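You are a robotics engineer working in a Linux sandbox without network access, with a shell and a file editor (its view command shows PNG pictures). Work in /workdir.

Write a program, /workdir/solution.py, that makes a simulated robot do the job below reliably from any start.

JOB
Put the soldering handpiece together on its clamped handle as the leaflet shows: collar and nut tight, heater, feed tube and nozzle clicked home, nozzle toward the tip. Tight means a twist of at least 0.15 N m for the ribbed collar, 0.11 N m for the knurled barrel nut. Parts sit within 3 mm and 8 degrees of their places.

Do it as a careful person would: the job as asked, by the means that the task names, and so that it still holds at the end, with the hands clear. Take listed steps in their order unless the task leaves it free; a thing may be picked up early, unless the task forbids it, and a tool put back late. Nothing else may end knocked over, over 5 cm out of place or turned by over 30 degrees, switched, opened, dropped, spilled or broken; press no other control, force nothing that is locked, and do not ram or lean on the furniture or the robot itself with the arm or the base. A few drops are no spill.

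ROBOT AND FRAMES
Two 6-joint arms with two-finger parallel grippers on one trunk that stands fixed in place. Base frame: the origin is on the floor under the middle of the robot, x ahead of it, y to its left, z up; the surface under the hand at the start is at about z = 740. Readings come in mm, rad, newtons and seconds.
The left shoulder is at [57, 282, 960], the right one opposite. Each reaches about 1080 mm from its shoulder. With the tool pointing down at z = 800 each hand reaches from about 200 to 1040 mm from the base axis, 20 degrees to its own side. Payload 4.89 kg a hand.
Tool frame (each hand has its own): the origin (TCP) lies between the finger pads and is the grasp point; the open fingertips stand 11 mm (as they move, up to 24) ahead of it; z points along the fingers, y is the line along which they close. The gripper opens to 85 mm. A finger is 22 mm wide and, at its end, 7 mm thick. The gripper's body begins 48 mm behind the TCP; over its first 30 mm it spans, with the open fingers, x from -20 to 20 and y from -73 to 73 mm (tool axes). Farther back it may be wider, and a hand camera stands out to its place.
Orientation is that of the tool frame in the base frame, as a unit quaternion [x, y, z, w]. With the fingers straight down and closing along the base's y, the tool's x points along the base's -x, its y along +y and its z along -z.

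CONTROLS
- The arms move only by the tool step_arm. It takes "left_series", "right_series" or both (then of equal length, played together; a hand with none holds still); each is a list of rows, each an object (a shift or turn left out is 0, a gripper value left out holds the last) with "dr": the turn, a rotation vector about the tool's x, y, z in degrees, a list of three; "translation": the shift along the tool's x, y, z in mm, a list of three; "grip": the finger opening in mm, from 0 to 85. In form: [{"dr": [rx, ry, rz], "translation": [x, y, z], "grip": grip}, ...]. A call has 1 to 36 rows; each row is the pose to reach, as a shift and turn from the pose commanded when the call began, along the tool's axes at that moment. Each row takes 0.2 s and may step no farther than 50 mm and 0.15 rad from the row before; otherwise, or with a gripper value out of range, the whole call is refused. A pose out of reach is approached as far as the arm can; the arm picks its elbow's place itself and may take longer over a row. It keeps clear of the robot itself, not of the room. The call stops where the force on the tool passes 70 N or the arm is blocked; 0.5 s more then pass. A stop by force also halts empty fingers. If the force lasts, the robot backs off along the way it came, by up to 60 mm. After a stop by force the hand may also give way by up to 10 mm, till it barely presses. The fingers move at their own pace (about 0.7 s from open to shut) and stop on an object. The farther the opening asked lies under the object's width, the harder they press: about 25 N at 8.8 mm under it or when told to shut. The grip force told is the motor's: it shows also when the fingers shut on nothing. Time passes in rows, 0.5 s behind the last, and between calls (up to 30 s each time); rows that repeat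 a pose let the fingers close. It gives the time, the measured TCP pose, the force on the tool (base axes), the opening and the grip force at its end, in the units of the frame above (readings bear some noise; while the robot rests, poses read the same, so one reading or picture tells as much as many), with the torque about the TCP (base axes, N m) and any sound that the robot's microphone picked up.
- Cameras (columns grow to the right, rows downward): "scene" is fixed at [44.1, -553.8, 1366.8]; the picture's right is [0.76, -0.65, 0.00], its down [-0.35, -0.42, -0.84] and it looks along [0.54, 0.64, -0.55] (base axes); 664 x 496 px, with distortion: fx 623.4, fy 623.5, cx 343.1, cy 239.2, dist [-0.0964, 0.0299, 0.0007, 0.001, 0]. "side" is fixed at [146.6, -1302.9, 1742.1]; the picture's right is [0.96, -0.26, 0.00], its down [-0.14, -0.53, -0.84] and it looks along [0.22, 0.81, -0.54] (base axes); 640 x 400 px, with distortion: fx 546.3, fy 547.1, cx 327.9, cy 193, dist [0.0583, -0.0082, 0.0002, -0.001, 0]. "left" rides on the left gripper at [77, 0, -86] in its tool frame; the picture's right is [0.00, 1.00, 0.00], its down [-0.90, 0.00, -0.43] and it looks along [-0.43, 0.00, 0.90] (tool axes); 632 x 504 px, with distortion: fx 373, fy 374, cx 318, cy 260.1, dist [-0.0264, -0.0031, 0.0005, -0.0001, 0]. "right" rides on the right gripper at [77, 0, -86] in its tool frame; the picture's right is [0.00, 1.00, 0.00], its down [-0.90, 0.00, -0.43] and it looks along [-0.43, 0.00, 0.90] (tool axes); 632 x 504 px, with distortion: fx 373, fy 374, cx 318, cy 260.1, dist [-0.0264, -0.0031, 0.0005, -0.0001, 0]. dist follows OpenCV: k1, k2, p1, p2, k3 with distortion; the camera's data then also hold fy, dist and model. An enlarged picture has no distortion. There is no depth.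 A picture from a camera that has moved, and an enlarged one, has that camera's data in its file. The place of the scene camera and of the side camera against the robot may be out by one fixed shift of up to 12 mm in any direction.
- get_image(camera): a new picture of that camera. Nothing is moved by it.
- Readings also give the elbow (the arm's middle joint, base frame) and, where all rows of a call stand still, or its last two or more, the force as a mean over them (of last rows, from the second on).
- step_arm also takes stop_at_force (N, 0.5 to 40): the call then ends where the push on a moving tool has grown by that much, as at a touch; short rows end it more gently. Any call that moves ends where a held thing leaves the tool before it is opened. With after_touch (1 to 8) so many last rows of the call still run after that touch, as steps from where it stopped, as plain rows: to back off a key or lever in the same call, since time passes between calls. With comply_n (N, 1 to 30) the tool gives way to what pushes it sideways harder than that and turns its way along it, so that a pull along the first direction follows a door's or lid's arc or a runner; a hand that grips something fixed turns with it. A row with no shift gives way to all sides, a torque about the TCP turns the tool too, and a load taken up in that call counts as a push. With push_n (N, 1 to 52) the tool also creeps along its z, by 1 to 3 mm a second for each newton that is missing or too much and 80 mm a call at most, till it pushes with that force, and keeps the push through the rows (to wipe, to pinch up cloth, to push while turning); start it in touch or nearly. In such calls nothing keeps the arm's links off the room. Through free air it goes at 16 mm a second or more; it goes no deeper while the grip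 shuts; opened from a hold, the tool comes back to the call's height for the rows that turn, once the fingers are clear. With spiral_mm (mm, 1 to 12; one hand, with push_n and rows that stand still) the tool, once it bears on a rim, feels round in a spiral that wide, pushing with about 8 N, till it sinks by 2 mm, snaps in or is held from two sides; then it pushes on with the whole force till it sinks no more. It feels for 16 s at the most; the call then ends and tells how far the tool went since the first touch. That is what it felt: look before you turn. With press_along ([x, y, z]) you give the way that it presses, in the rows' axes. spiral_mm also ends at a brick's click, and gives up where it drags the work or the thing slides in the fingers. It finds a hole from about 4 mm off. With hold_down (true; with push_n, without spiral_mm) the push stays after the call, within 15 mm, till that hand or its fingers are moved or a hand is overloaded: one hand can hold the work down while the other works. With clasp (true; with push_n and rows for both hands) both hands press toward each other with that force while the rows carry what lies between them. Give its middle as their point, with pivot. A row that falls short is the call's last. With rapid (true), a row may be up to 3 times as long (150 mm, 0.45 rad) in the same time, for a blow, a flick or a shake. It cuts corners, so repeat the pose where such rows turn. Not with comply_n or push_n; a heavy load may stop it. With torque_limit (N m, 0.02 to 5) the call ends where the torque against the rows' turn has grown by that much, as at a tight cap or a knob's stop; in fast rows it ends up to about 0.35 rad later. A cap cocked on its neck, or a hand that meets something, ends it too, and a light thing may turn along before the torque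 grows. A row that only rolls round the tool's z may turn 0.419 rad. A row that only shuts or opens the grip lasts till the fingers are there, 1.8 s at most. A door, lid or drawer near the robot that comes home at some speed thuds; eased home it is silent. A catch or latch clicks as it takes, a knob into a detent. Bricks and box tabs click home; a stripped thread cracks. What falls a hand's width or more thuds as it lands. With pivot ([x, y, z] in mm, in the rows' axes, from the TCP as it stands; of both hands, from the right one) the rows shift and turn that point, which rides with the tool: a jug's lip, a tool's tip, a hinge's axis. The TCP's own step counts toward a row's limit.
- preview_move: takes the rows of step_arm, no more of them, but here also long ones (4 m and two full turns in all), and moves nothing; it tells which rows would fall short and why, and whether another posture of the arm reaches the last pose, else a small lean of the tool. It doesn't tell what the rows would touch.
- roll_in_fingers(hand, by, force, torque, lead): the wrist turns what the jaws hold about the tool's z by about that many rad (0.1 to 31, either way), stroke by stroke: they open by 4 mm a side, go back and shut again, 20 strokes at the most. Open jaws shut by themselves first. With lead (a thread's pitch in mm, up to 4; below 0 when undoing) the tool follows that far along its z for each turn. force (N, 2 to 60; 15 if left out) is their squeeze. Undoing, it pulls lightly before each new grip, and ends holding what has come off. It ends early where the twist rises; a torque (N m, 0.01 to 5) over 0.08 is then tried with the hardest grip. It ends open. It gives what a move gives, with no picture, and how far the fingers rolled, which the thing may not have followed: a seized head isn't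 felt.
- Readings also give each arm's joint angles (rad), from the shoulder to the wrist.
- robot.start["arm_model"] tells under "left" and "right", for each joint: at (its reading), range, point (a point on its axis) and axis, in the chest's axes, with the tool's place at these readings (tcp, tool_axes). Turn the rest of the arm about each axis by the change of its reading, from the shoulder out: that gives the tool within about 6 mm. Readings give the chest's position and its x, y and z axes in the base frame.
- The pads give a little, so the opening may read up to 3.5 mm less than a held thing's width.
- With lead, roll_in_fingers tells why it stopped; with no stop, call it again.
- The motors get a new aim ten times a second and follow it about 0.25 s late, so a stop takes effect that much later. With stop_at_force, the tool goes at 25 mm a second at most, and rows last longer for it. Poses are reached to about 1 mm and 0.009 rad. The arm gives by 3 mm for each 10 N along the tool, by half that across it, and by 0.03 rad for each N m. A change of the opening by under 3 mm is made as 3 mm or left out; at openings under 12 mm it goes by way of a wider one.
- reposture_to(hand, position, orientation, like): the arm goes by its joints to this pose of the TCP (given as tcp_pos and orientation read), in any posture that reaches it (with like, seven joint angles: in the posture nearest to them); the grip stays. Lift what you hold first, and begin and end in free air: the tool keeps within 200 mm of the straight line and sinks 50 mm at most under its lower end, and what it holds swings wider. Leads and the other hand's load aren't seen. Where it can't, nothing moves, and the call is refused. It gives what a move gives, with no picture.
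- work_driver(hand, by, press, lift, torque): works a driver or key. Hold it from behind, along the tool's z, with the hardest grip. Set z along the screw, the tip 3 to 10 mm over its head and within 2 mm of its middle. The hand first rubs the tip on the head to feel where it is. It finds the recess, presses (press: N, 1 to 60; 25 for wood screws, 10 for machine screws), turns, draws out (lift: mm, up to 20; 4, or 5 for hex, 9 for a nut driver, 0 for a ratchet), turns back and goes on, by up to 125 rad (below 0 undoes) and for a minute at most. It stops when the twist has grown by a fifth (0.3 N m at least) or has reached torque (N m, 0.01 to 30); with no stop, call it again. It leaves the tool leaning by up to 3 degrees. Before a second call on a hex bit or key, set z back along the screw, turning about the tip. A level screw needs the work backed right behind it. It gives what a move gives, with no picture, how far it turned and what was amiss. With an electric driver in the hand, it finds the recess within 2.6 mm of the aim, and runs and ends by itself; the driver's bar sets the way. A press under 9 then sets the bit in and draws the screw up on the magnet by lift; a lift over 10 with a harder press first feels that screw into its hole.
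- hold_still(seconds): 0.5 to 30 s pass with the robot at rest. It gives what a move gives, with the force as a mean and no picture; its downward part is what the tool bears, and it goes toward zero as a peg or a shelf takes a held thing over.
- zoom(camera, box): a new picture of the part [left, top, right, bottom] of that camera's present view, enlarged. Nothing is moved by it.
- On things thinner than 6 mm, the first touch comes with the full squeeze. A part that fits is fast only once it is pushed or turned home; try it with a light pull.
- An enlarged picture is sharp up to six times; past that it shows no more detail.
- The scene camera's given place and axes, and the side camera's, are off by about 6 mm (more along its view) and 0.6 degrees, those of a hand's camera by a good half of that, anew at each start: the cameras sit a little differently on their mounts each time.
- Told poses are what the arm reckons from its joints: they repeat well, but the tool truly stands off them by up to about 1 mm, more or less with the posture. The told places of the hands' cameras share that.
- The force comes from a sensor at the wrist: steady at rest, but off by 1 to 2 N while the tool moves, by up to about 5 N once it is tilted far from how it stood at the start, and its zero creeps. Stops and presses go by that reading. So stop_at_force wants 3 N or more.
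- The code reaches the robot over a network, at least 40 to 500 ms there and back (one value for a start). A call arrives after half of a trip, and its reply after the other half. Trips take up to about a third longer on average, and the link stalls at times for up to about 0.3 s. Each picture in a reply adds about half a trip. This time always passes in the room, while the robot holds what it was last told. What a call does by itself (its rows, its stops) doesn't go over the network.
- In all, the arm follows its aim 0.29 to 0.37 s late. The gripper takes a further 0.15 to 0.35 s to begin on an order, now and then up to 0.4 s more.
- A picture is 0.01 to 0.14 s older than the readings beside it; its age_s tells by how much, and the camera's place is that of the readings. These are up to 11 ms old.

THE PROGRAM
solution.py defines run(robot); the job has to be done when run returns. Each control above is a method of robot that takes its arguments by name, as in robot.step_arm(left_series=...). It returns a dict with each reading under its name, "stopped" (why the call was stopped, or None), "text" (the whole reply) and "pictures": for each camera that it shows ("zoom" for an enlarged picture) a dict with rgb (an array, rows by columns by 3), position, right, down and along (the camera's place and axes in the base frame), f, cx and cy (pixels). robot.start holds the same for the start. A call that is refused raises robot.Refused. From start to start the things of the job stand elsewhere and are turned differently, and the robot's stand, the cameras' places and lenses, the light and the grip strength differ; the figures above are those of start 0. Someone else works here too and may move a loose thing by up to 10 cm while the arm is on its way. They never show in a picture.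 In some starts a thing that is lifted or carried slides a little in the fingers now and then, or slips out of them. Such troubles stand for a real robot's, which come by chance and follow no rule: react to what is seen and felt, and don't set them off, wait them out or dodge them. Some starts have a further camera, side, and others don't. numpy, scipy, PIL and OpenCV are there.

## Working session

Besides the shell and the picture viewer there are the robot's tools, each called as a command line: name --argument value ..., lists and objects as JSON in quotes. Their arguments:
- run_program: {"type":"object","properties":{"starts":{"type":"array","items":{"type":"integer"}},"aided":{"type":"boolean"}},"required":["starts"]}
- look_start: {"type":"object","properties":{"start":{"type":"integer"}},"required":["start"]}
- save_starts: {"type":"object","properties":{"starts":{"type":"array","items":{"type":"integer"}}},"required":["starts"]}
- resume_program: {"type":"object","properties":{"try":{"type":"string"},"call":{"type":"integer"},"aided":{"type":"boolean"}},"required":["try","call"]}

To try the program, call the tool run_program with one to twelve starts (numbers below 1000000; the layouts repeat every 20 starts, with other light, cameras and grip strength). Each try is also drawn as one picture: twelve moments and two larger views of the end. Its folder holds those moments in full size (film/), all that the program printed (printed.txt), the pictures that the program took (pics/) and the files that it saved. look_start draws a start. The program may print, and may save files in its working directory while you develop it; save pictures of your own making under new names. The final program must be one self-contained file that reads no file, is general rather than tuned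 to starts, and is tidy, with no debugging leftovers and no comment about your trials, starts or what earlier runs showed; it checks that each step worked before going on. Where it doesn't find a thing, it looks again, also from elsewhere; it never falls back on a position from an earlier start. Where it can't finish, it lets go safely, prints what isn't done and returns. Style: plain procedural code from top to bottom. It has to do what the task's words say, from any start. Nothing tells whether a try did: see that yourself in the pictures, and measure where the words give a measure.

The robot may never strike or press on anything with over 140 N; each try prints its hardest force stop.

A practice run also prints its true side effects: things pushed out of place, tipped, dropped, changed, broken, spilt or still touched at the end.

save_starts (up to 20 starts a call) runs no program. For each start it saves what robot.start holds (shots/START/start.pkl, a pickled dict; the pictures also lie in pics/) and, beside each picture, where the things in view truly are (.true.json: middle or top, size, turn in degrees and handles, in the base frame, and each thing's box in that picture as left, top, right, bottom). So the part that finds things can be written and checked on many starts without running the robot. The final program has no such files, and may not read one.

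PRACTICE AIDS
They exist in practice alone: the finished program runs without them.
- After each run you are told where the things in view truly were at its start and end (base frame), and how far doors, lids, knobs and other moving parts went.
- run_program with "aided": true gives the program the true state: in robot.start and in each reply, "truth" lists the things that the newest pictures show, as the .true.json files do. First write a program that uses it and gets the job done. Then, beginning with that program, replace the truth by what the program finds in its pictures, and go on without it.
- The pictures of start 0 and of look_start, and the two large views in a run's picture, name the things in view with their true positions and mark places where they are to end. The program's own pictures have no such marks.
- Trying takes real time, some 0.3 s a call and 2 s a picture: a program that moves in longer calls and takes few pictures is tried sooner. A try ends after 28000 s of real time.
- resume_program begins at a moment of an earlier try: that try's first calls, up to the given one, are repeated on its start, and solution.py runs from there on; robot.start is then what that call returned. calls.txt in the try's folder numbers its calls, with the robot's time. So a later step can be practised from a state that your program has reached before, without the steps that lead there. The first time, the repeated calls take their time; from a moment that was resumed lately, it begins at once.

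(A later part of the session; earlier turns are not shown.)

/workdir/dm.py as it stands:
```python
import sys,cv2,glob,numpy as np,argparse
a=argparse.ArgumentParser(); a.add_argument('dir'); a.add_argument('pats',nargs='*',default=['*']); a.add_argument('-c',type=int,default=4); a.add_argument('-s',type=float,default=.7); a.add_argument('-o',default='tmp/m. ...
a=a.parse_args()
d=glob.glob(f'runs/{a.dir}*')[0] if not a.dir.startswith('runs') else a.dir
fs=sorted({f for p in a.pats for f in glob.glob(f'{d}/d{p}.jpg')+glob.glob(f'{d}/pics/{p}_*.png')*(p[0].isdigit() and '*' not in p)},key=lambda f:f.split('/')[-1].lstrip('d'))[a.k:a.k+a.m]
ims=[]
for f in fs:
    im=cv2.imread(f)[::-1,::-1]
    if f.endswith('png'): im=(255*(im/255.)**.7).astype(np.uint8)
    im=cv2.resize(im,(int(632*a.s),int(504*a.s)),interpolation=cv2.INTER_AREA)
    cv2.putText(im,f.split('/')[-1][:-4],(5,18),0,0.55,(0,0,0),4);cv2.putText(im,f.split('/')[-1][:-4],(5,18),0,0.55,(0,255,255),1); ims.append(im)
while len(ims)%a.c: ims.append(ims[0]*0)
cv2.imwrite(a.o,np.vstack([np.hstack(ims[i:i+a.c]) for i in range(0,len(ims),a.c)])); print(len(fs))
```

```bash
cd /workdir && ls tmp/*.py | tr '\n' ' '; ls tmp/g*.py 2>/dev/null && tail -n 40 $(ls -t tmp/g*.py | head -1); ls runs/021_start79 | tr '\n' ' ' | cut -c1-3000
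```

```text
tmp/_res.py tmp/c1.py tmp/c2.py tmp/c3.py tmp/c4.py tmp/ch.py tmp/e1.py tmp/e2.py tmp/e20.py tmp/e21.py tmp/e22.py tmp/e23.py tmp/e24.py tmp/e25.py tmp/e26.py tmp/e3.py tmp/e4.py tmp/e5.py tmp/e6.py tmp/e7.py tmp/e8.py tmp/ed.py tmp/f0.py tmp/f1.py tmp/f10.py tmp/f2.py tmp/f3.py tmp/f4.py tmp/f5.py tmp/f6.py tmp/f7.py tmp/f8.py tmp/f9.py tmp/g1.py tmp/g2.py tmp/g3.py tmp/geo1.py tmp/geo2.py tmp/geo3.py tmp/geo4.py tmp/gs.py tmp/h1.py tmp/lint.py tmp/mem.py tmp/p1.py tmp/p2.py tmp/p3.py tmp/p4.py tmp/p5.py tmp/p6.py tmp/r1.py tmp/r2.py tmp/r3.py tmp/r4.py tmp/r5.py tmp/r6.py tmp/r7.py tmp/sc.py tmp/sum.py tmp/sv.py tmp/t1.py tmp/x1.py tmp/x2.py tmp/x3.py tmp/x4.py tmp/x5.py tmp/g1.py
tmp/g2.py
tmp/g3.py
tmp/geo1.py
tmp/geo2.py
tmp/geo3.py
tmp/geo4.py
tmp/gs.py
from tmp.sv import *
import sys
ims=[]
for s in map(int,sys.argv[1:]):
    job.update(pickle.load(open(f'tmp/drop{s}.pkl','rb')),bumps=[]); H=job['things']['handle']
    m=relief()[2]-job['table']; x,y=(H[:2,3]-MAP_CORNER).astype(int)
    im=cv2.applyColorMap(np.uint8(np.clip(np.sqrt(np.maximum(m,0))*22,0,255)),cv2.COLORMAP_TURBO)
    for n,T in job['things'].items():
        p=(apply(T,middle(n))[:2]-MAP_CORNER).astype(int); cv2.circle(im,(int(p[1]),int(p[0])),2,(255,255,255),-1)
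    ims.append(im[x-240:x+240,y-280:y+280])
sheet(ims,cols=3)
calls.txt d010_cal.jpg d012_cal.jpg d013_cal.jpg d015_cal.jpg d017_cal.jpg d019_cal.jpg d023_cal.jpg d025_cal.jpg d026_cal.jpg d028_cal.jpg d030_cal.jpg d032_cal.jpg d080_pick.jpg d089_gauge.jpg d090_gauge.jpg d101_gauge.jpg d102_gauge.jpg d114_gauge.jpg d115_gauge.jpg d140_pick.jpg d150_exam.jpg d152_exam.jpg d153_exam.jpg d154_exam.jpg d205_round.jpg d207_round.jpg d209_round.jpg d212_pick.jpg d221_gauge.jpg d222_gauge.jpg d225_gauge.jpg d226_gauge.jpg d228_gauge.jpg d229_gauge.jpg d231_gauge.jpg d232_gauge.jpg d234_gauge.jpg d235_gauge.jpg d237_gauge.jpg d238_gauge.jpg d248_exam.jpg d252_pick.jpg d262_gauge.jpg d263_gauge.jpg d265_gauge.jpg d266_gauge.jpg d271_gauge.jpg d272_gauge.jpg d274_gauge.jpg d275_gauge.jpg d283_exam.jpg d287_pick.jpg d296_gauge.jpg d297_gauge.jpg d299_gauge.jpg d300_gauge.jpg d302_gauge.jpg d303_gauge.jpg d312_exam.jpg d326_exam.jpg d330_pick.jpg d339_gauge.jpg d340_gauge.jpg d342_gauge.jpg d343_gauge.jpg d352_exam.jpg d355_pick.jpg d365_gauge.jpg d366_gauge.jpg d368_gauge.jpg d369_gauge.jpg d377_exam.jpg d380_pick.jpg d390_gauge.jpg d391_gauge.jpg d393_gauge.jpg d394_gauge.jpg d396_gauge.jpg d397_gauge.jpg d411_gauge.jpg d412_gauge.jpg d420_gauge.jpg d421_gauge.jpg d442_pick.jpg d452_gauge.jpg d453_gauge.jpg d460_gauge.jpg d461_gauge.jpg d468_gauge.jpg d469_gauge.jpg d491_pick.jpg d501_gauge.jpg d502_gauge.jpg d509_gauge.jpg d510_gauge.jpg d517_gauge.jpg d518_gauge.jpg d538_pick.jpg d547_gauge.jpg d548_gauge.jpg d556_gauge.jpg d557_gauge.jpg d564_gauge.jpg d565_gauge.jpg d586_pick.jpg d596_gauge.jpg d597_gauge.jpg d604_gauge.jpg d605_gauge.jpg d613_gauge.jpg d614_gauge.jpg d635_pick.jpg d646_gauge.jpg d647_gauge.jpg d655_gauge.jpg d656_gauge.jpg d663_gauge.jpg d664_gauge.jpg d684_pick.jpg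 d695_gauge.jpg d696_gauge.jpg d703_gauge.jpg d704_gauge.jpg d712_gauge.jpg d713_gauge.jpg d734_pick.jpg d744_gauge.jpg d745_gauge.jpg d753_gauge.jpg d754_gauge.jpg d762_gauge.jpg d763_gauge.jpg d785_pick.jpg d795_gauge.jpg d796_gauge.jpg d804_gauge.jpg d805_gauge.jpg d813_gauge.jpg d814_gauge.jpg d837_pick.jpg d847_gauge.jpg d848_gauge.jpg d856_gauge.jpg d857_gauge.jpg d864_gauge.jpg d865_gauge.jpg film film.png g089.pkl g101.pkl g114.pkl g221.pkl g225.pkl g228.pkl g231.pkl g234.pkl g237.pkl g262.pkl g265.pkl g271.pkl g274.pkl g296.pkl g299.pkl g302.pkl g339.pkl g342.pkl g365.pkl g368.pkl g390.pkl g393.pkl g396.pkl g411.pkl g420.pkl g452.pkl g460.pkl g468.pkl g501.pkl g509.pkl g517.pkl g547.pkl g556.pkl g564.pkl g596.pkl g604.pkl g613.pkl g646.pkl g655.pkl g663.pkl g695.pkl g703.pkl g712.pkl g744.pkl g753.pkl g762.pkl g795.pkl g804.pkl g813.pkl g847.pkl g856.pkl g864.pkl log.txt pics printed.txt s077_surveyed.pkl.z s137_setback_heater.pkl.z s147_setback_heater.pkl.z s248_carried_heater.pkl.z s248_done_heater.pkl.z s283_carried_bracket.pkl.z s283_done_bracket.pkl.z s312_carried_collar.pkl.z s326_done_collar.pkl.z s352_carried_spacer.pkl.z s352_done_spacer.pkl.z s377_carried_tip.pkl.z s377_done_tip.pkl.z s439_setback_barrel.pkl.z s488_
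```

```bash
cd /workdir && grep -n "heater" runs/021_start79/log.txt | head -40 | cut -c1-260
```

```text
16:       heater [710.   240.   787.17] tilt 0 0.74 [-0.07  0.3  -1.    0.    0.    0.  ]
17:       heater [704.    24.   779.17] tilt 0 0.40 [ 0.61 -0.01 -0.57  0.    0.   -0.  ]
18:       heater [ 704.   -110.    779.17] tilt 0 0.33 [ 1.74  0.44  0.44 -0.    0.   -0.02]
19:       heater [738.   160.   779.17] tilt 0 0.31 [-1.16 -0.02 -0.41  0.   -0.    0.  ]
65:found heater 0.74 [709.93 240.3  787.17] tilt 0
68:way heater fit left 0.3 slant 0 0 [ 0.    0.   53.85] 19 19 over 0 spin 0
69:confirm heater 0.77 [ 0.38 -0.17 -0.  ]
73:gauge heater wide [0.65 0.82 0.01 0.68] slid [6.97 0.98 5.5 ] [-0.09  0.04 -0.  ] [0.08 0.83 0.03] [-0.1  -1.06 -0.17]
74:align heater off [-6.39  2.11  9.03] tilts [ 0.16 -0.16  0.  ]
77:gauge heater wide [ 0.53  0.81 -0.05  0.84] slid [ 3.64 -0.48  1.06] [-0.17  0.05 -0.  ] [ 0.11  0.87 -0.11] [ 0.06 -1.03 -0.15]
78:align heater off [-3.76 -0.44 13.02] tilts [0.11 0.16 0.  ]
81:gauge heater wide [ 0.52  0.81 -0.02  0.81] slid [ 3.95  0.08 -0.69] [-0.16  5.95  0.02] [ 0.03  0.6  -0.06] [ 0.14 -0.95 -0.04]
82:align heater off [-3.95  0.53 15.46] tilts [0.18 5.74 0.  ]
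85:== snap setback_heater call 137 t 256.9 cpu 75
86:way heater fit left 0.1 slant 10 10 [ 5.9   0.   53.33] 19 19 over 0 spin 0
87:confirm heater 0.36 [ 8.43  8.81 -0.  ]
88:Setback: the heater is no longer where it was.
89:== snap setback_heater call 147 t 278.2 cpu 79
91:examine heater 0.00 [ 0.6   0.03 -0.41] [-0.04  0.09  0.05 -0.12 -0.   -0.  ] over 0.0
93:examine heater 0.11 [ 0.42 -0.09 -0.29] [-0.09  0.13  0.92  0.08  0.04  0.  ] over 0.9
94:examine heater 0.15 [ 0.58  0.08 -0.47] [ 0.02 -0.02  0.54  0.12  0.13  0.  ] over 15.5
95:examine heater 0.12 [ 0.59  0.15 -0.5 ] [ 0.01 -0.01 -0.3   0.21  0.12 -0.  ] over 29.7
114:       heater [518.    18.   744.66] tilt 92 0.87 [-0.34  0.4  -1.56 -0.07  0.94 -0.76]
115:       heater [516.    18.   744.66] tilt 92 0.64 [ 0.12  1.24 -1.8  -0.02  2.59 -0.06]
116:       heater [516.    18.   744.66] tilt 92 0.57 [ 0.82 -0.13 -2.31 -0.11  1.18 -1.8 ]
117:       heater [516.    18.   744.66] tilt 92 0.59 [ 0.31  0.69 -1.48  0.21  1.8   0.61]
118:       heater [718.   268.   744.66] tilt 92 0.40 [-1.48  0.14  1.64  0.    1.25 -0.17]
119:       heater [524.    30.   744.66] tilt 92 0.48 [-1.1  -2.03  0.72  0.02  1.27  4.26]
120:       heater [524.    30.   744.66] tilt 92 0.52 [-1.36 -1.5   2.45 -0.19  1.53  0.36]
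121:       heater [524.    30.   744.66] tilt 92 0.46 [-1.71 -3.04 -2.42  0.19  1.52  1.55]
122:       heater [522.    30.   744.66] tilt 92 0.46 [-1.95 -1.68 -0.55  0.4   1.49  0.84]
123:       heater [522.    30.   744.66] tilt 92 0.47 [-0.74 -3.07 -2.68  0.11  0.66  2.33]
124:       heater [522.    30.   744.66] tilt 92 0.34 [-1.63 -0.49  0.22  0.81  1.99  1.75]
125:       heater [518.93  19.66 744.59] tilt 92 0.90 [-0.35 -0.21 -1.5  -0.    0.93 -0.75]
126:       heater [518.93  20.93 744.59] tilt 92 0.57 [-1.09  0.13 -2.74 -0.01  1.33  0.5 ]
127:       heater [518.33  19.2  744.94] tilt 91 0.90 [ 0.17  0.19 -1.81  0.    1.89 -0.8 ]
128:       heater [518.53  19.53 744.98] tilt 90 0.90 [ 0.01 -0.11 -1.88  0.    1.98 -0.67]
129:       heater [518.59  19.33 744.59] tilt 91 0.90 [-0.06  0.08 -1.51 -0.    0.97 -0.75]
130:       heater [518.33  18.86 744.32] tilt 93 0.55 [-0.61  0.46 -1.15 -0.01 -0.11  0.11]
131:       heater [518.53  19.42 744.34] tilt 88 0.59 [-0.    1.23 -3.01  0.03  1.01  0.92]
```

```bash
cd /workdir && cat tmp/g3.py; sed -n 68,90p runs/021_start79/log.txt | cut -c1-330; ./py dm.py runs/021_start79 '080*' '089*' '090*' '101*' '102*' '115*' -c 3 -s 0.8 2>&1 | tail -3
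```

```text
"replay first gauges of run 017"
from dev import *
import dev,re,sys,time,io,contextlib
def cases(s):
    d=f'runs/017_start{s}'; L=[l for l in open(d+'/log.txt') if not l.startswith('      ')]
    snapf=None; dirty=False
    picks=sorted(int(f.split('/')[-1][1:4]) for f in glob.glob(d+'/d*pick.jpg')); gs=sorted(int(f.split('/')[-1][1:4]) for f in glob.glob(d+'/d*gauge.jpg'))
    for i,l in enumerate(L):
        if l.startswith('== snap'): w=l.split(); snapf=f'{d}/s{int(w[4]):03d}_{w[2]}.pkl.z'; dirty=False
        if l.startswith('found'): dirty=True
        if l.startswith('way') and ' fit ' in l and not dirty and L[i+2].startswith('   #') and i+4<len(L) and L[i+4].startswith('gauge'):
            name,hand=l.split()[1],l.split()[3]; x=[float(t) for t in re.findall(r'-?\d+\.\d*',L[i+1].split('[')[1])]
            n=int(L[i+2].split()[0][1:]); tk=json.loads(re.search(r'\} (\[.*?\])',L[i+2]).group(1))
            yield d,snapf,name,hand,x,tk,max(p for p in picks if p<n),min(g for g in gs if g>n),L[i+4]
def replay(d,snapf,name,hand,x,tk,pick,g,old,disturb=None):
    restore(snapf); at=resting(job['things'].pop(name),x); pv=loadv(d,pick)
    low,high,width=PARTS[name]['hold']
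    held=inv(frame(tk,pv['tool'][:3,:3]))@at
    centre, axis = apply(held, (0, 0, (low + high) / 2)), held[:3, 2]
    squared = Rotation.from_rotvec(np.cross(axis, axis * (1, 0, 1))).as_matrix()
    held=frame(centre * (1, 0, 1), squared) @ frame(-centre) @ held
    if disturb is not None: held=frame(centre)@nudge(disturb)@frame(-centre)@held
    vs={hand:loadv(d,g),other(hand):loadv(d,g+1)}; vs[hand]['fingers']=shroud(width-.4)
    dev.look=lambda h,*a: vs[h]; dev.tool=lambda h: vs[h]['tool']; job['held']=(name,hand,held); job['read'][hand+'_gripper_width']=width
    onto,mouth,_=PARTS[name]['mouths'][0]
    os.chdir('tmp/out')
    try: return gauge(onto,mouth,True)
    except Trouble as t: print(t)
    finally: os.chdir('/workdir')
os.makedirs('tmp/out',exist_ok=True)
if __name__=='__main__':
  for s in sys.argv[1:]:
    for c in cases(s):
        t=time.process_time(); print(s,c[7],c[8].split(']')[0].split('[')[1],end=' -> '); replay(*c)
way heater fit left 0.3 slant 0 0 [ 0.    0.   53.85] 19 19 over 0 spin 0
confirm heater 0.77 [ 0.38 -0.17 -0.  ]
   #82 t=154 step_arm {'left_series': 10, 'stop_at_force': 5} [710.7, 240.5, 826.8] F [-0.1, -0.1, 0.2] w 18.8 | 
   #83 t=157 step_arm {'left_series': 7, 'stop_at_force': 5} [710.9, 240.3, 802.2] F [-0.3, 0.0, 0.5] w 18.8 | 
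watch right ahead 37 theirs -17 azimuth 37 [0.04 0.08 0.25 0.38 0.7 ] 27
gauge heater wide [0.65 0.82 0.01 0.68] slid [6.97 0.98 5.5 ] [-0.09  0.04 -0.  ] [0.08 0.83 0.03] [-0.1  -1.06 -0.17]
align heater off [-6.39  2.11  9.03] tilts [ 0.16 -0.16  0.  ]
Setback: the left arm does not reach its aim.
watch right ahead 37 theirs -17 azimuth 27 [0.04 0.08 0.26 0.37 0.72] 30
gauge heater wide [ 0.53  0.81 -0.05  0.84] slid [ 3.64 -0.48  1.06] [-0.17  0.05 -0.  ] [ 0.11  0.87 -0.11] [ 0.06 -1.03 -0.15]
align heater off [-3.76 -0.44 13.02] tilts [0.11 0.16 0.  ]
Setback: the left arm does not reach its aim.
watch right ahead 37 theirs -17 azimuth 17 [0.04 0.08 0.24 0.39 0.68] 30
gauge heater wide [ 0.52  0.81 -0.02  0.81] slid [ 3.95  0.08 -0.69] [-0.16  5.95  0.02] [ 0.03  0.6  -0.06] [ 0.14 -0.95 -0.04]
align heater off [-3.95  0.53 15.46] tilts [0.18 5.74 0.  ]
Setback: the left arm does not reach its aim.
   #126 t=239 step_arm {'left_series': 6, 'stop_at_force': 3} [482.8, 20.7, 811.4] F [0.6, -0.5, 1.1] w 4.8 | stopped in row 6 (left hand): the force on the tool changed by as much as was asked; the commanded pose now lies on the row's line, as far along as the tool got
== snap setback_heater call 137 t 256.9 cpu 75
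way heater fit left 0.1 slant 10 10 [ 5.9   0.   53.33] 19 19 over 0 spin 0
confirm heater 0.36 [ 8.43  8.81 -0.  ]
Setback: the heater is no longer where it was.
== snap setback_heater call 147 t 278.2 cpu 79
watch right ahead 37 theirs -42 azimuth 27 [0.1  0.14 0.3  0.43 0.59] 28
6
```

View /workdir/tmp/m.png

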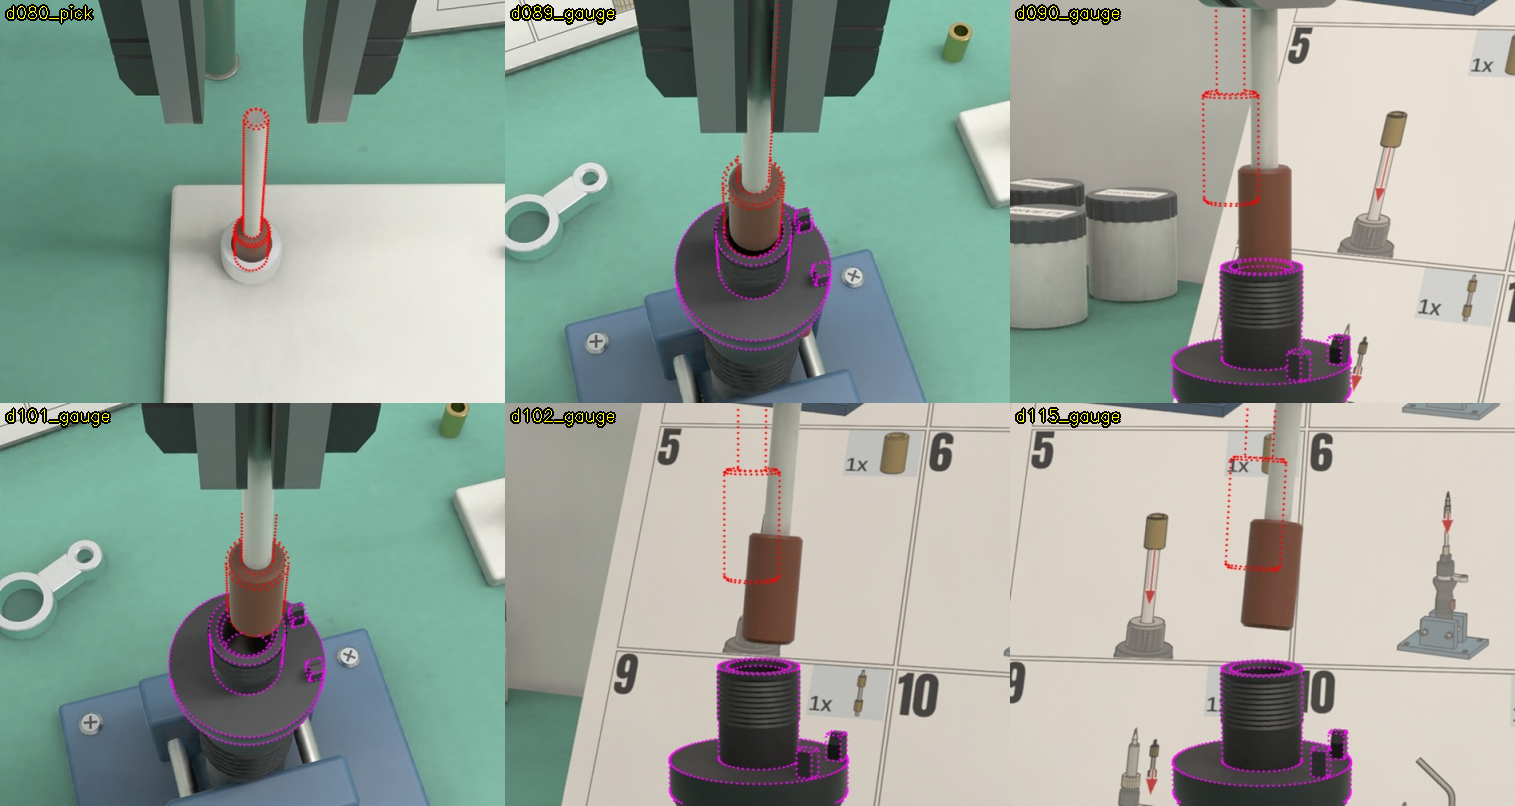

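```bash
cd /workdir && grep -B2 -h "slipped out" runs/01[7-9]*/log.txt runs/02[01]*/log.txt | cut -c1-200 | head -60; python3 - <<'E'
import glob,pickle,zlib
for f in sorted(glob.glob('/workdir/runs/0*/s*setback*.pkl.z')):
    j=pickle.loads(zlib.decompress(open(f,'rb').read()))
    r=j['read']; print(f[14:],r['left_gripper_width'],r['right_gripper_width'])
E
```

```text
   #116 t=222 step_arm {'left_series': 5, 'stop_at_force': 5} [676.4, 47.9, 767.5] F [-0.4, -0.8, -0.7] w 36.8 | 
   #119 t=226 step_arm {'left_series': 34} [675.7, 48.1, 943.5] F [0.0, -0.2, -1.6] w 0.0 | stopped in row 5 (left hand): the held thing left the tool; the commanded pose is now the measured one
Setback: the bracket slipped out of the fingers.
--
   #112 t=219 step_arm {'right_series': 5, 'stop_at_force': 5} [548.3, -204.3, 764.4] F [0.2, -0.9, 0.3] w 37.5 | 
   #115 t=223 step_arm {'right_series': 24} [548.1, -204.5, 858.7] F [0.6, -1.2, -0.1] w 0.0 | stopped in row 3 (right hand): the held thing left the tool; the commanded pose is now the measured one
Setback: the bracket slipped out of the fingers.
--
   #195 t=370 step_arm {'left_series': 5, 'stop_at_force': 5} [405.5, 32.5, 767.0] F [0.9, 0.7, -0.8] w 37.5 | 
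   #198 t=375 step_arm {'left_series': 21} [421.8, 32.5, 1060.0] F [0.5, 0.8, -1.1] w 0.0 | stopped in row 10 (left hand): the held thing left the tool; the commanded pose is now the measured one
Setback: the bracket slipped out of the fingers.
--
   #212 t=528 step_arm {'left_series': 7, 'stop_at_force': 5} [551.8, 240.1, 786.2] F [0.0, -0.5, -0.1] w 22.7 | 
   #216 t=536 step_arm {'left_series': 18} [559.5, 59.7, 1061.5] F [0.1, 0.0, -0.6] w 0.0 | heard: thud stopped in row 15 (left hand): the held thing left the tool; the commanded pose is now the measu
Setback: the tip slipped out of the fingers.
--
   #109 t=194 step_arm {'right_series': 7, 'stop_at_force': 5} [761.9, 36.3, 766.5] F [0.1, -2.8, 0.8] w 30.7 | 
   #112 t=200 step_arm {'right_series': 16} [751.9, 40.1, 1060.3] F [0.2, -2.9, -0.1] w 0.0 | heard: thud stopped in row 9 (right hand): the held thing left the tool; the commanded pose is now the mea
Setback: the bracket slipped out of the fingers.
--
   #223 t=380 step_arm {'left_series': 7, 'stop_at_force': 5} [517.1, 87.9, 768.1] F [-1.2, 0.3, 1.2] w 39.1 | 
   #225 t=383 step_arm {'left_series': 3} [517.9, 87.6, 787.7] F [-1.1, -0.2, 0.6] w 0.0 | stopped in row 3 (left hand): the held thing left the tool; the commanded pose is now the measured one
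Setback: the collar slipped out of the fingers.
--
   #258 t=549 step_arm {'left_series': 7, 'stop_at_force': 5} [692.8, 67.6, 791.1] F [-0.2, 0.2, 0.0] w 26.8 | 
   #261 t=553 step_arm {'left_series': 14} [693.1, 67.1, 935.7] F [-0.1, 0.0, -0.5] w 0.0 | stopped in row 5 (left hand): the held thing left the tool; the commanded pose is now the measured one
Setback: the barrel slipped out of the fingers.
--
   #143 t=283 step_arm {'left_series': 7, 'stop_at_force': 5} [545.9, -203.8, 765.1] F [0.6, 0.5, 1.5] w 37.5 | 
   #145 t=285 step_arm {'left_series': 3} [546.1, -203.8, 785.5] F [0.4, 0.8, 0.7] w 0.0 | stopped in row 3 (left hand): the held thing left the tool; the commanded pose is now the measured one
Setback: bracket Trouble('the bracket slipped out of the fingers').
--
   #152 t=353 step_arm {'left_series': 7, 'stop_at_force': 5} [385.0, -141.5, 768.8] F [0.7, 0.4, -0.4] w 37.1 | 
   #154 t=357 step_arm {'left_series': 3} [384.9, -141.5, 788.8] F [0.6, -0.1, -0.4] w 0.0 | stopped in row 3 (left hand): the held thing left the tool; the commanded pose is now the measured one
Setback: nut Trouble('the nut slipped out of the fingers').
--
   #494 t=1231 step_arm {'right_series': 7, 'stop_at_force': 5} [621.7, -101.0, 810.1] F [0.4, 0.1, 0.6] w 24.4 | 
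   #497 t=1236 step_arm {'right_series': 18} [621.3, -100.8, 978.9] F [0.1, 0.1, 0.7] w 0.0 | stopped in row 5 (right hand): the held thing left the tool; the commanded pose is now the measured one
Setback: the tube slipped out of the fingers.
--
   #124 t=277 step_arm {'right_series': 7, 'stop_at_force': 5} [767.2, -235.6, 767.2] F [-0.8, 0.8, 0.9] w 36.8 | 
   #127 t=282 step_arm {'right_series': 31} [765.5, -231.9, 1059.0] F [-0.9, 0.5, 0.4] w 0.0 | heard: thud stopped in row 9 (right hand): the held thing left the tool; the commanded pose is now the me
Setback: the bracket slipped out of the fingers.
--
   #325 t=633 step_arm {'left_series': 7, 'stop_at_force': 5} [460.2, 30.6, 767.7] F [0.3, 1.0, 1.4] w 39.3 | 
   #327 t=636 step_arm {'left_series': 3} [460.4, 30.3, 787.5] F [0.2, 0.6, 1.1] w 0.0 | stopped in row 3 (left hand): the held thing left the tool; the commanded pose is now the measured one
Setback: the collar slipped out of the fingers.
--
   #294 t=677 step_arm {'left_series': 7, 'stop_at_force': 5} [549.9, 239.6, 786.6] F [-0.8, -0.3, -0.2] w 22.8 | 
   #297 t=684 step_arm {'left_series': 17} [559.3, 29.7, 1048.9] F [-1.1, -0.5, -0.5] w 0.0 | heard: thud, thud stopped in row 16 (left hand): the held thing left the tool; the commanded pose is now t
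Setback: the tip slipped out of the fingers.
--
   #421 t=878 step_arm {'left_series': 7, 'stop_at_force': 5} [710.3, 130.9, 791.8] F [-0.5, -1.2, -0.1] w 26.8 | 
   #424 t=884 step_arm {'left_series': 15} [710.3, 130.0, 1045.1] F [-0.4, -0.8, -0.1] w 0.0 | heard: thud stopped in row 8 (left hand): the held thing left the tool; the commanded pose is now the mea
Setback: the barrel slipped out of the fingers.
017_start40/s332_setback_spacer.pkl.z 85.2 85.2
017_start40/s386_setback_spacer.pkl.z 85.2 85.2
017_start40/s440_setback_spacer.pkl.z 85.2 85.2
017_start40/s494_setback_spacer.pkl.z 85.2 85.2
017_start40/s551_setback_spacer.pkl.z 85.2 85.2
017_start40/s607_setback_spacer.pkl.z 85.2 85.2
017_start40/s663_setback_spacer.pkl.z 85.2 85.2
017_start40/s721_setback_spacer.pkl.z 85.2 85.2
017_start43/s141_setback_bracket.pkl.z 85.2 37.2
017_start43/s348_setback_nut.pkl.z 23.5 36.7
017_start43/s507_setback_nozzle.pkl.z 24.5 85.2
017_start43/s515_setback_nozzle.pkl.z 24.5 85.2
017_start43/s570_setback_nozzle.pkl.z 85.2 85.2
017_start43/s625_setback_nozzle.pkl.z 85.2 85.2
017_start43/s683_setback_nozzle.pkl.z 85.2 85.2
017_start43/s741_setback_nozzle.pkl.z 85.2 85.2
017_start43/s798_setback_nozzle.pkl.z 85.2 85.2
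017_start43/s856_setback_nozzle.pkl.z 85.2 85.2
017_start43/s913_setback_nozzle.pkl.z 85.2 85.2
017_start44/s125_setback_bracket.pkl.z 0.0 85.1
017_start44/s223_setback_bracket.pkl.z 85.1 85.1
017_start44/s321_setback_bracket.pkl.z 85.1 85.1
017_start44/s419_setback_bracket.pkl.z 85.1 85.1
017_start44/s517_setback_bracket.pkl.z 85.1 85.1
017_start44/s615_setback_bracket.pkl.z 85.1 85.1
017_start44/s713_setback_bracket.pkl.z 85.1 85.1
017_start44/s813_setback_bracket.pkl.z 85.1 85.1
017_start44/s913_setback_bracket.pkl.z 85.1 85.1
017_start46/s196_setback_spacer.pkl.z 23.7 37.7
017_start46/s366_setback_nozzle.pkl.z 85.3 24.4
017_start47/s157_setback_bracket.pkl.z 85.2 36.9
017_start47/s184_setback_bracket.pkl.z 85.2 36.9
017_start47/s465_setback_nozzle.pkl.z 85.2 24.3
017_start47/s473_setback_nozzle.pkl.z 24.3 24.3
017_start47/s549_setback_nozzle.pkl.z 85.2 85.2
017_start47/s625_setback_nozzle.pkl.z 85.2 85.2
017_start47/s679_setback_nozzle.pkl.z 85.2 85.2
017_start47/s733_setback_nozzle.pkl.z 85.2 85.2
017_start47/s787_setback_nozzle.pkl.z 85.2 85.2
017_start47/s841_setback_nozzle.pkl.z 85.2 85.2
017_start47/s917_setback_nozzle.pkl.z 85.2 85.2
017_start49/s122_setback_bracket.pkl.z 18.9 0.0
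017_start49/s204_setback_bracket.pkl.z 0.0 37.5
017_start49/s562_setback_nozzle.pkl.z 85.1 24.4
017_start49/s573_setback_nozzle.pkl.z 23.7 24.4
017_start49/s627_setback_nozzle.pkl.z 85.1 85.1
017_start49/s681_setback_nozzle.pkl.z 85.1 85.1
017_start49/s735_setback_nozzle.pkl.z 85.1 85.1
017_start49/s791_setback_nozzle.pkl.z 85.1 85.1
017_start49/s847_setback_nozzle.pkl.z 85.1 85.1
017_start49/s902_setback_nozzle.pkl.z 85.1 85.1
017_start49/s956_setback_nozzle.pkl.z 85.1 85.1
017_start50/s1004_setback_nozzle.pkl.z 85.2 85.2
017_start50/s1103_setback_nozzle.pkl.z 85.2 85.2
017_start50/s408_setback_nozzle.pkl.z 84.8 24.4
017_start50/s416_setback_nozzle.pkl.z 24.4 24.4
017_start50/s514_setback_nozzle.pkl.z 85.2 85.2
017_start50/s612_setback_nozzle.pkl.z 85.2 85.2
017_start50/s710_setback_nozzle.pkl.z 85.2 85.2
017_start50/s808_setback_nozzle.pkl.z 85.2 85.2
017_start50/s906_setback_nozzle.pkl.z 85.2 85.2
018_start54/s152_setback_bracket.pkl.z 18.9 37.2
018_start57/s222_setback_tip.pkl.z 0.0 85.0
018_start57/s281_setback_tip.pkl.z 85.3 85.0
018_start57/s340_setback_tip.pkl.z 85.3 85.0
018_start57/s402_setback_tip.pkl.z 85.3 19.4
018_start57/s461_setback_tip.pkl.z 85.3 85.3
018_start58/s118_setback_bracket.pkl.z 18.7 0.0
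018_start58/s232_setback_collar.pkl.z 0.0 39.1
018_start59/s260_setback_bracket.pkl.z 85.3 85.3
018_start59/s364_setback_bracket.pkl.z 85.3 85.3
018_start59/s466_setback_bracket.pkl.z 85.3 85.3
018_start59/s571_setback_bracket.pkl.z 85.3 85.3
018_start61/s120_setback_bracket.pkl.z 18.9 28.5
018_start62/s152_setback_bracket.pkl.z 85.2 27.6
018_start62/s267_setback_barrel.pkl.z 0.0 85.2
018_start68/s118_setback_bracket.pkl.z 18.9 37.5
018_start68/s217_setback_collar.pkl.z 28.3 33.1
018_start68/s336_setback_barrel.pkl.z 26.9 85.1
018_start68/s401_setback_barrel.pkl.z 23.9 85.1
018_start68/s409_setback_barrel.pkl.z 27.1 85.1
021_start78/s128_setback_bracket.pkl.z 18.8 33.6
021_start78/s291_setback_collar.pkl.z 39.2 85.2
021_start79/s137_setback_heater.pkl.z 18.8 85.2
021_start79/s147_setback_heater.pkl.z 18.8 85.2
021_start79/s439_setback_barrel.pkl.z 26.4 85.2
021_start79/s488_setback_barrel.pkl.z 26.4 85.2
021_start79/s536_setback_barrel.pkl.z 26.4 85.2
021_start79/s583_setback_barrel.pkl.z 26.4 85.2
021_start79/s633_setback_barrel.pkl.z 26.4 85.2
021_start79/s682_setback_barrel.pkl.z 26.4 85.2
021_start79/s731_setback_barrel.pkl.z 26.4 85.2
021_start79/s782_setback_barrel.pkl.z 26.4 85.2
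021_start79/s834_setback_barrel.pkl.z 26.4 85.2
021_start79/s885_setback_barrel.pkl.z 26.4 85.2
021_start84/s157_setback_collar.pkl.z 39.6 85.2
021_start84/s226_setback_collar.pkl.z 39.2 85.2
021_start84/s503_setback_tube.pkl.z 34.4 0.0
021_start85/s133_setback_bracket.pkl.z 18.9 0.0
021_start85/s242_setback_collar.pkl.z 33.2 34.4
021_start85/s333_setback_collar.pkl.z 0.0 85.3
021_start85/s404_setback_collar.pkl.z 38.9 85.3
021_start85/s606_setback_nut.pkl.z 37.6 85.3
021_start85/s615_setback_nut.pkl.z 37.6 85.3
021_start85/s624_setback_nut.pkl.z 37.6 85.3
021_start85/s633_setback_nut.pkl.z 37.6 85.3
021_start86/s158_setback_collar.pkl.z 39.2 85.2
021_start86/s303_setback_tip.pkl.z 0.0 85.2
021_start86/s430_setback_barrel.pkl.z 0.0 85.2
```

```bash
cd /workdir && grep -h "^gauge .* wide" runs/021*/log.txt | python3 -c "
import sys,re,numpy as np
for l in sys.stdin:
    n=l.split()[1]; v=[[float(x) for x in g.split()] for g in re.findall(r'\[(.*?)\]',l)]
    if np.linalg.norm(v[1])>2.5 or np.linalg.norm(v[2])>3.5: print(n,v[0],v[1],v[2])
" | head -60
```

```text
collar [0.27, 0.83, 0.73, 0.71] [-1.54, 0.35, 2.34] [0.09, -0.2, -0.25]
collar [0.21, 0.7, 0.66, 0.82] [-1.88, -0.45, 2.03] [-0.02, 0.13, 0.04]
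collar [0.37, 0.75, 0.81, 0.67] [-1.54, 0.66, 1.92] [-0.01, -0.09, 0.03]
collar [0.61, 0.82, 0.9, 0.71] [-0.52, 0.83, 2.83] [-0.08, -1.97, 0.2]
heater [0.65, 0.82, 0.01, 0.68] [6.97, 0.98, 5.5] [-0.09, 0.04, -0.0]
heater [0.53, 0.81, -0.05, 0.84] [3.64, -0.48, 1.06] [-0.17, 0.05, -0.0]
heater [0.52, 0.81, -0.02, 0.81] [3.95, 0.08, -0.69] [-0.16, 5.95, 0.02]
barrel [0.9, 0.1, 0.76, 0.01] [-0.5, 0.17, -3.03] [0.08, 0.11, -0.01]
nut [0.71, 0.53, -0.03, 0.73] [2.39, -0.92, 1.39] [-0.04, -0.1, 0.01]
nut [0.83, 0.35, 0.23, 0.74] [0.6, 0.05, 0.41] [0.01, -3.83, -0.0]
collar [0.67, 0.8, 0.68, 0.84] [-0.11, 0.57, 0.47] [-0.04, -6.11, -0.12]
bracket [0.71, 0.31, 0.54, 0.75] [-1.41, -0.56, -1.12] [0.19, 3.98, -0.1]
collar [0.77, 0.83, 0.6, 0.76] [-0.78, -0.43, -2.63] [-0.08, 7.67, 0.25]
```

```bash
cd /workdir && grep -h -B1 -A0 "^sunk" runs/021*/log.txt | grep -v "^--" | paste - - | awk '{print}' | sed -E 's/ step_arm \{[^}]*\}//; s/\| stopped in row ([0-9]+)[^\t]*/STOP/' | awk '$NF>2.4 || prev>2.4 {print; } {prev=$NF}' | grep -v -E "sunk (heater|tube|nozzle)" | cut -c1-200 | head -90
```

```text
   #173 t=287 [543.9, 71.8, 890.2] F [-1.1, -0.8, 1.3] w 24.0 STOP	sunk collar 3.7
   #175 t=290 [544.7, 70.7, 886.8] F [-2.3, -0.1, 3.5] w 24.0 STOP	sunk collar 0.3
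   #264 t=583 [560.3, 30.6, 956.8] F [-0.6, 0.0, -0.3] w 12.5 STOP	sunk barrel 14.5
   #266 t=587 [560.8, 30.2, 943.0] F [-0.6, 0.1, 0.3] w 12.5 STOP	sunk barrel 0.7
   #402 t=902 [657.3, 80.6, 957.8] F [0.0, 0.6, -0.3] w 12.8 STOP	sunk barrel 14.2
   #404 t=907 [657.0, 80.4, 943.7] F [0.0, 0.9, 0.2] w 12.8 STOP	sunk barrel 0.1
   #399 t=881 [657.3, 31.1, 958.2] F [0.0, -0.3, 1.1] w 12.8 STOP	sunk barrel 15.4
   #401 t=884 [657.2, 30.9, 957.9] F [-0.3, -0.5, 0.5] w 12.8 STOP	sunk barrel 15.1
   #403 t=887 [657.2, 31.9, 958.0] F [-0.2, -0.8, 0.8] w 12.8 STOP	sunk barrel 15.2
   #261 t=657 [561.1, 129.1, 956.7] F [0.1, -0.1, -0.5] w 12.8 STOP	sunk barrel 13.8
   #263 t=661 [561.1, 129.0, 943.0] F [-0.1, 0.0, 0.8] w 12.8 STOP	sunk barrel 0.1
   #586 t=1132 [611.0, 29.2, 958.4] F [0.1, -0.3, -0.2] w 12.4 STOP	sunk barrel 14.3
   #588 t=1136 [610.9, 29.1, 944.3] F [0.4, -0.2, 0.8] w 12.4 STOP	sunk barrel 0.2
   #237 t=463 [544.3, 40.0, 886.7] F [0.3, 4.4, -2.4] w 24.0 STOP	sunk collar 4.0
   #239 t=466 [543.8, 38.8, 883.0] F [0.3, 4.6, -1.5] w 24.0 STOP	sunk collar 0.3
```

```bash
cd /workdir && grep -n -A32 "^way barrel" runs/021_start79/log.txt | head -36 | cut -c1-200
```

```text
244:way barrel fit left 0.3 slant 10 10 [ 5.73  0.   50.88] 27 21 over 0 spin 0
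245-confirm barrel 0.92 [ 0.34 -0.71 -0.  ]
246-   #382 t=849 step_arm {'left_series': 4, 'stop_at_force': 5} [780.7, 252.9, 815.5] F [-0.1, -0.6, 0.1] w 26.8 | 
247-   #383 t=851 step_arm {'left_series': 7, 'stop_at_force': 5} [785.1, 251.4, 791.0] F [-0.4, -0.3, 0.2] w 26.8 | 
248-watch right ahead 37 theirs -32 azimuth 27 [0.03 0.07 0.25 0.35 0.71] 25
249-gauge barrel wide [0.88 0.83 0.7  0.68] slid [-0.98  0.34  0.37] [ 0.06 -0.11 -0.01] [0.18 0.8  0.23] [-0.44 -0.81  0.25]
250-align barrel off [ 0.45 -0.6  14.05] tilts [-0.05  0.26  0.  ]
251-gauge barrel  [0.85 0.87 0.73 0.67] slid [0.1  0.   0.01] [-0.03 -0.22  0.  ] [0.2  0.75 0.26] [-0.57 -0.82  0.26]
252-align barrel off [-0.45  0.07  0.01] tilts [0.01 0.04 0.  ]
253-gauge barrel  [0.85 0.87 0.78 0.7 ] slid [ 0.07 -0.    0.  ] [-0.12 -0.11  0.02] [0.11 0.77 0.24] [-0.65 -0.93  0.36]
254-align barrel off [-0.42  0.09  0.01] tilts [ 0.13 -0.06  0.  ]
255-   #398 t=876 step_arm {'left_series': 16, 'stop_at_force': 7} [657.4, 31.2, 1002.6] F [0.1, -0.6, -0.2] w 12.8 | 
256-enter barrel False depth 12.0
257-   #399 t=881 step_arm {'left_series': 32, 'stop_at_force': 4} [657.3, 31.1, 958.2] F [0.0, -0.3, 1.1] w 12.8 | stopped in row 26 (left hand): the force on the tool changed by as much as was asked
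258-sunk barrel 15.4
259-   #401 t=884 step_arm {'left_series': 11, 'stop_at_force': 6} [657.2, 30.9, 957.9] F [-0.3, -0.5, 0.5] w 12.8 | stopped in row 5 (left hand): the force on the tool changed by as much as was asked
260-sunk barrel 15.1
261-   #403 t=887 step_arm {'left_series': 11, 'stop_at_force': 6} [657.2, 31.9, 958.0] F [-0.2, -0.8, 0.8] w 12.8 | stopped in row 5 (left hand): the force on the tool changed by as much as was asked
262-sunk barrel 15.2
263-Setback: the barrel caught on its way down.
264-watch right ahead 37 theirs -32 azimuth 17 [0.04 0.07 0.25 0.35 0.71] 25
265-gauge barrel wide [ 0.89  0.14  0.75 -0.03] slid [ 0.02 -0.01 -0.06] [-0.1  -0.07  0.02] [0.02 0.62 0.03] [-0.41 -0.74  0.16]
266-Setback: the barrel and its place are not seen clearly.
267-watch right ahead 37 theirs -32 azimuth 7 [0.04 0.07 0.25 0.35 0.71] 25
268-gauge barrel wide [ 0.86  0.12  0.77 -0.04] slid [-0.34  0.02 -0.03] [-0.12 -0.05  0.02] [ 0.65  0.19 -0.04] [-0.36 -0.4   0.27]
269-Setback: the barrel and its place are not seen clearly.
270-   #428 t=934 step_arm {'left_series': 6, 'stop_at_force': 3} [471.2, 23.1, 799.7] F [-0.5, -0.2, -0.5] w 12.8 | stopped in row 6 (left hand): the force on the tool changed by as much as was asked
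271-== snap setback_barrel call 439 t 951.7 cpu 170
272:way barrel fit left 0.3 slant 10 10 [ 5.73  0.   50.88] 27 21 over 0 spin 0
273-confirm barrel 0.91 [ 0.72 -0.05 -0.  ]
274-   #444 t=964 step_arm {'left_series': 4, 'stop_at_force': 5} [469.4, 27.3, 815.4] F [-0.4, -0.4, 0.0] w 26.4 | 
275-   #445 t=966 step_arm {'left_series': 7, 'stop_at_force': 5} [472.1, 24.0, 791.1] F [0.0, 0.2, -0.1] w 26.4 | 
276-watch right ahead 37 theirs -31 azimuth 27 [0.04 0.06 0.25 0.34 0.87] 24
277-gauge barrel wide [ 0.89  0.01  0.71 -0.01] slid [-0.84  0.16 -0.91] [ 0.08  0.02 -0.01] [-0.02  0.08 -0.1 ] [-0.98 -0.57  0.22]
278-Setback: the barrel and its place are not seen clearly.
279-watch right ahead 37 theirs -31 azimuth 17 [0.04 0.06 0.25 0.34 0.87] 24
```

```bash
cd /workdir && sed -n 396,403p runs/021_start79/calls.txt | cut -c1-200; cp solution.py tmp/sol_run021.py; cat > solution.py <<'E'
import numpy as np
from scipy.spatial.transform import Rotation
def run(robot):
    r = robot.start
    print(r['text'][:900])
    R = Rotation.from_quat(r['left_orientation']).as_matrix()
    down = (R.T @ (0, 0, -1)).tolist()
    r = robot.step_arm(left_series=[{'translation': [0, 0, 0]}] * 2, push_n=6, spiral_mm=1.5, press_along=down)
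    print(r['text'])
    r = robot.hold_still(seconds=1)
    print(r['left_tcp_pos'], r['left_contact_force'])
    robot.zoom(camera='right', box=[216, 170, 416, 330])
E
```

```text
396 870.6 s zoom
397 871.0 s zoom
398 875.6 s step_arm
399 881.4 s step_arm
400 882.6 s step_arm
401 884.4 s step_arm
402 885.5 s step_arm
403 887.3 s step_arm
```

resume_program --try "021_start79" --call 399

```text
start 79: the program ran to its end; ended at 889 s after 3 calls; force stops 0; side effects: fi barrel is still touched; picture: runs/022_start79/film.png
truly, at the start (base frame, mm): feed bracket middle [746.0, 80.0, 744.0], turned -64.0 degrees; brass spacer middle [775.0, -87.0, 747.0], turned -75.0 degrees; soldering tip middle [650.0, 240.0, 776.0], turned 90.0 degrees; steel barrel middle [787.0, 251.0, 765.0], turned -116.0 degrees; ceramic heater middle [710.0, 240.0, 787.0], turned -90.0 degrees; ribbed collar middle [590.0, 105.0, 753.0], turned 166.0 degrees; knurled barrel nut middle [559.0, 44.0, 747.0], turned 55.0 degrees; feed tube middle [725.0, -100.0, 780.0], turned -90.0 degrees; bent nozzle middle [716.0, -160.0, 772.0], turned 0.0 degrees; orange-banded potentiometer middle [629.0, -313.0, 761.0], turned -90.0 degrees; blue-banded potentiometer middle [629.0, -359.0, 761.0], turned -90.0 degrees
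truly, at the end (base frame, mm): feed bracket middle [660.0, 19.0, 856.0], turned -89.0 degrees; brass spacer middle [660.0, 30.0, 899.0], turned -60.0 degrees; soldering tip middle [660.0, 30.0, 935.0], turned 78.0 degrees; steel barrel middle [660.0, 30.0, 917.0], turned -127.0 degrees; ceramic heater middle [660.0, 30.0, 895.0], turned -94.0 degrees; ribbed collar middle [660.0, 30.0, 876.0], turned -19.0 degrees; knurled barrel nut middle [559.0, 44.0, 747.0], turned 55.0 degrees; feed tube middle [725.0, -100.0, 780.0], turned -90.0 degrees; bent nozzle middle [716.0, -160.0, 772.0], turned 0.0 degrees; leaflet middle [923.0, -12.0, 873.0], turned -82.0 degrees; orange-banded potentiometer middle [629.0, -313.0, 761.0], turned -90.0 degrees; orange-sleeved lead middle [737.0, -313.0, 760.0]; blue-banded potentiometer middle [629.0, -359.0, 761.0], turned -90.0 degrees; blue-sleeved lead middle [737.0, -359.0, 760.0]; three-way plug middle [840.0, -317.0, 745.0], turned -90.0 degrees
time_s: 881.4
left_tcp_pos: [657.3, 31.0, 957.9]
left_orientation: [0.258, 0.963, -0.02, 0.076]
left_contact_force: [0.0, -0.3, 1.1]
left_ft_torque: [0.05, 0.0, 0.01]
left_gripper_width: 12.8
left_gripper_force: 41.7
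left_joint angles: [0.38, 0.494, 0.0, 1.477, 2.126, 1.548, -0.141]
left_elbow: [244.9, 338.9, 1334.2]
right_tcp_pos: [528.4, -33.7, 1024.7]
right_orientation: [-0.21, 0.873, 0.103, 0.429]
right_contact_force: [-1.0, 1.6, -0.7]
right_ft_torque: [-0.16, -0.16, -0.21]
right_gripper_width: 85.2
right_gripper_force: 0.0
right_joint angles: [0.466, 0.168, 0.0, 2.22, 3.3, 1.567, -0.003]
right_elbow: [120.0, -381.9, 1379.0]
left joints allow a turn about the tool's z of: [2.793, -3.142]
chest position: [-0.0, 0.0, 959.9]
chest axes: [[1.0, 0.0, 0.0], [0.0, 1.0, 0.0], [0.0, 0.0, 1.0]]
stopped in row 26 (left hand): the force on the tool changed by as much as was asked; the commanded 
time_s: 886.3
left_tcp_pos: [658.1, 30.7, 943.2]
left_orientation: [0.258, 0.963, -0.02, 0.077]
left_contact_force: [-0.2, -0.9, 0.8]
left_mean force: [-0.64, -0.25, 3.91]
left_ft_torque: [0.1, -0.1, 0.02]
left_gripper_width: 12.8
left_gripper_force: 42.3
left_joint angles: [0.38, 0.51, 0.0, 1.494, 2.161, 1.548, -0.141]
left_elbow: [250.0, 335.8, 1331.0]
right_tcp_pos: [528.4, -33.7, 1024.7]
right_orientation: [-0.21, 0.873, 0.103, 0.429]
right_contact_force: [-1.0, 1.1, -0.8]
right_mean force: [-0.84, 1.16, -0.81]
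right_ft_torque: [-0.11, -0.17, -0.16]
right_gripper_width: 85.2
right_gripper_force: 0.1
right_joint angles: [0.466, 0.168, 0.0, 2.22, 3.3, 1.567, -0.003]
right_elbow: [120.0, -381.9, 1379.0]
left joints allow a turn about the tool's z of: [2.793, -3.142]
the left tool went since the first touch: [0.8, -0.4, -14.9]
chest position: [-0.0, 0.0, 959.9]
chest axes: [[1.0, 0.0, 0.0], [0.0, 1.0, 0.0], [0.0, 0.0, 1.0]]
stopped in row 2 (left hand): it sank and bears again, or is held from two sides; the commanded pose is now the measured one
[658.1, 30.8, 943.2] [-0.3, -0.5, 0.1]
```

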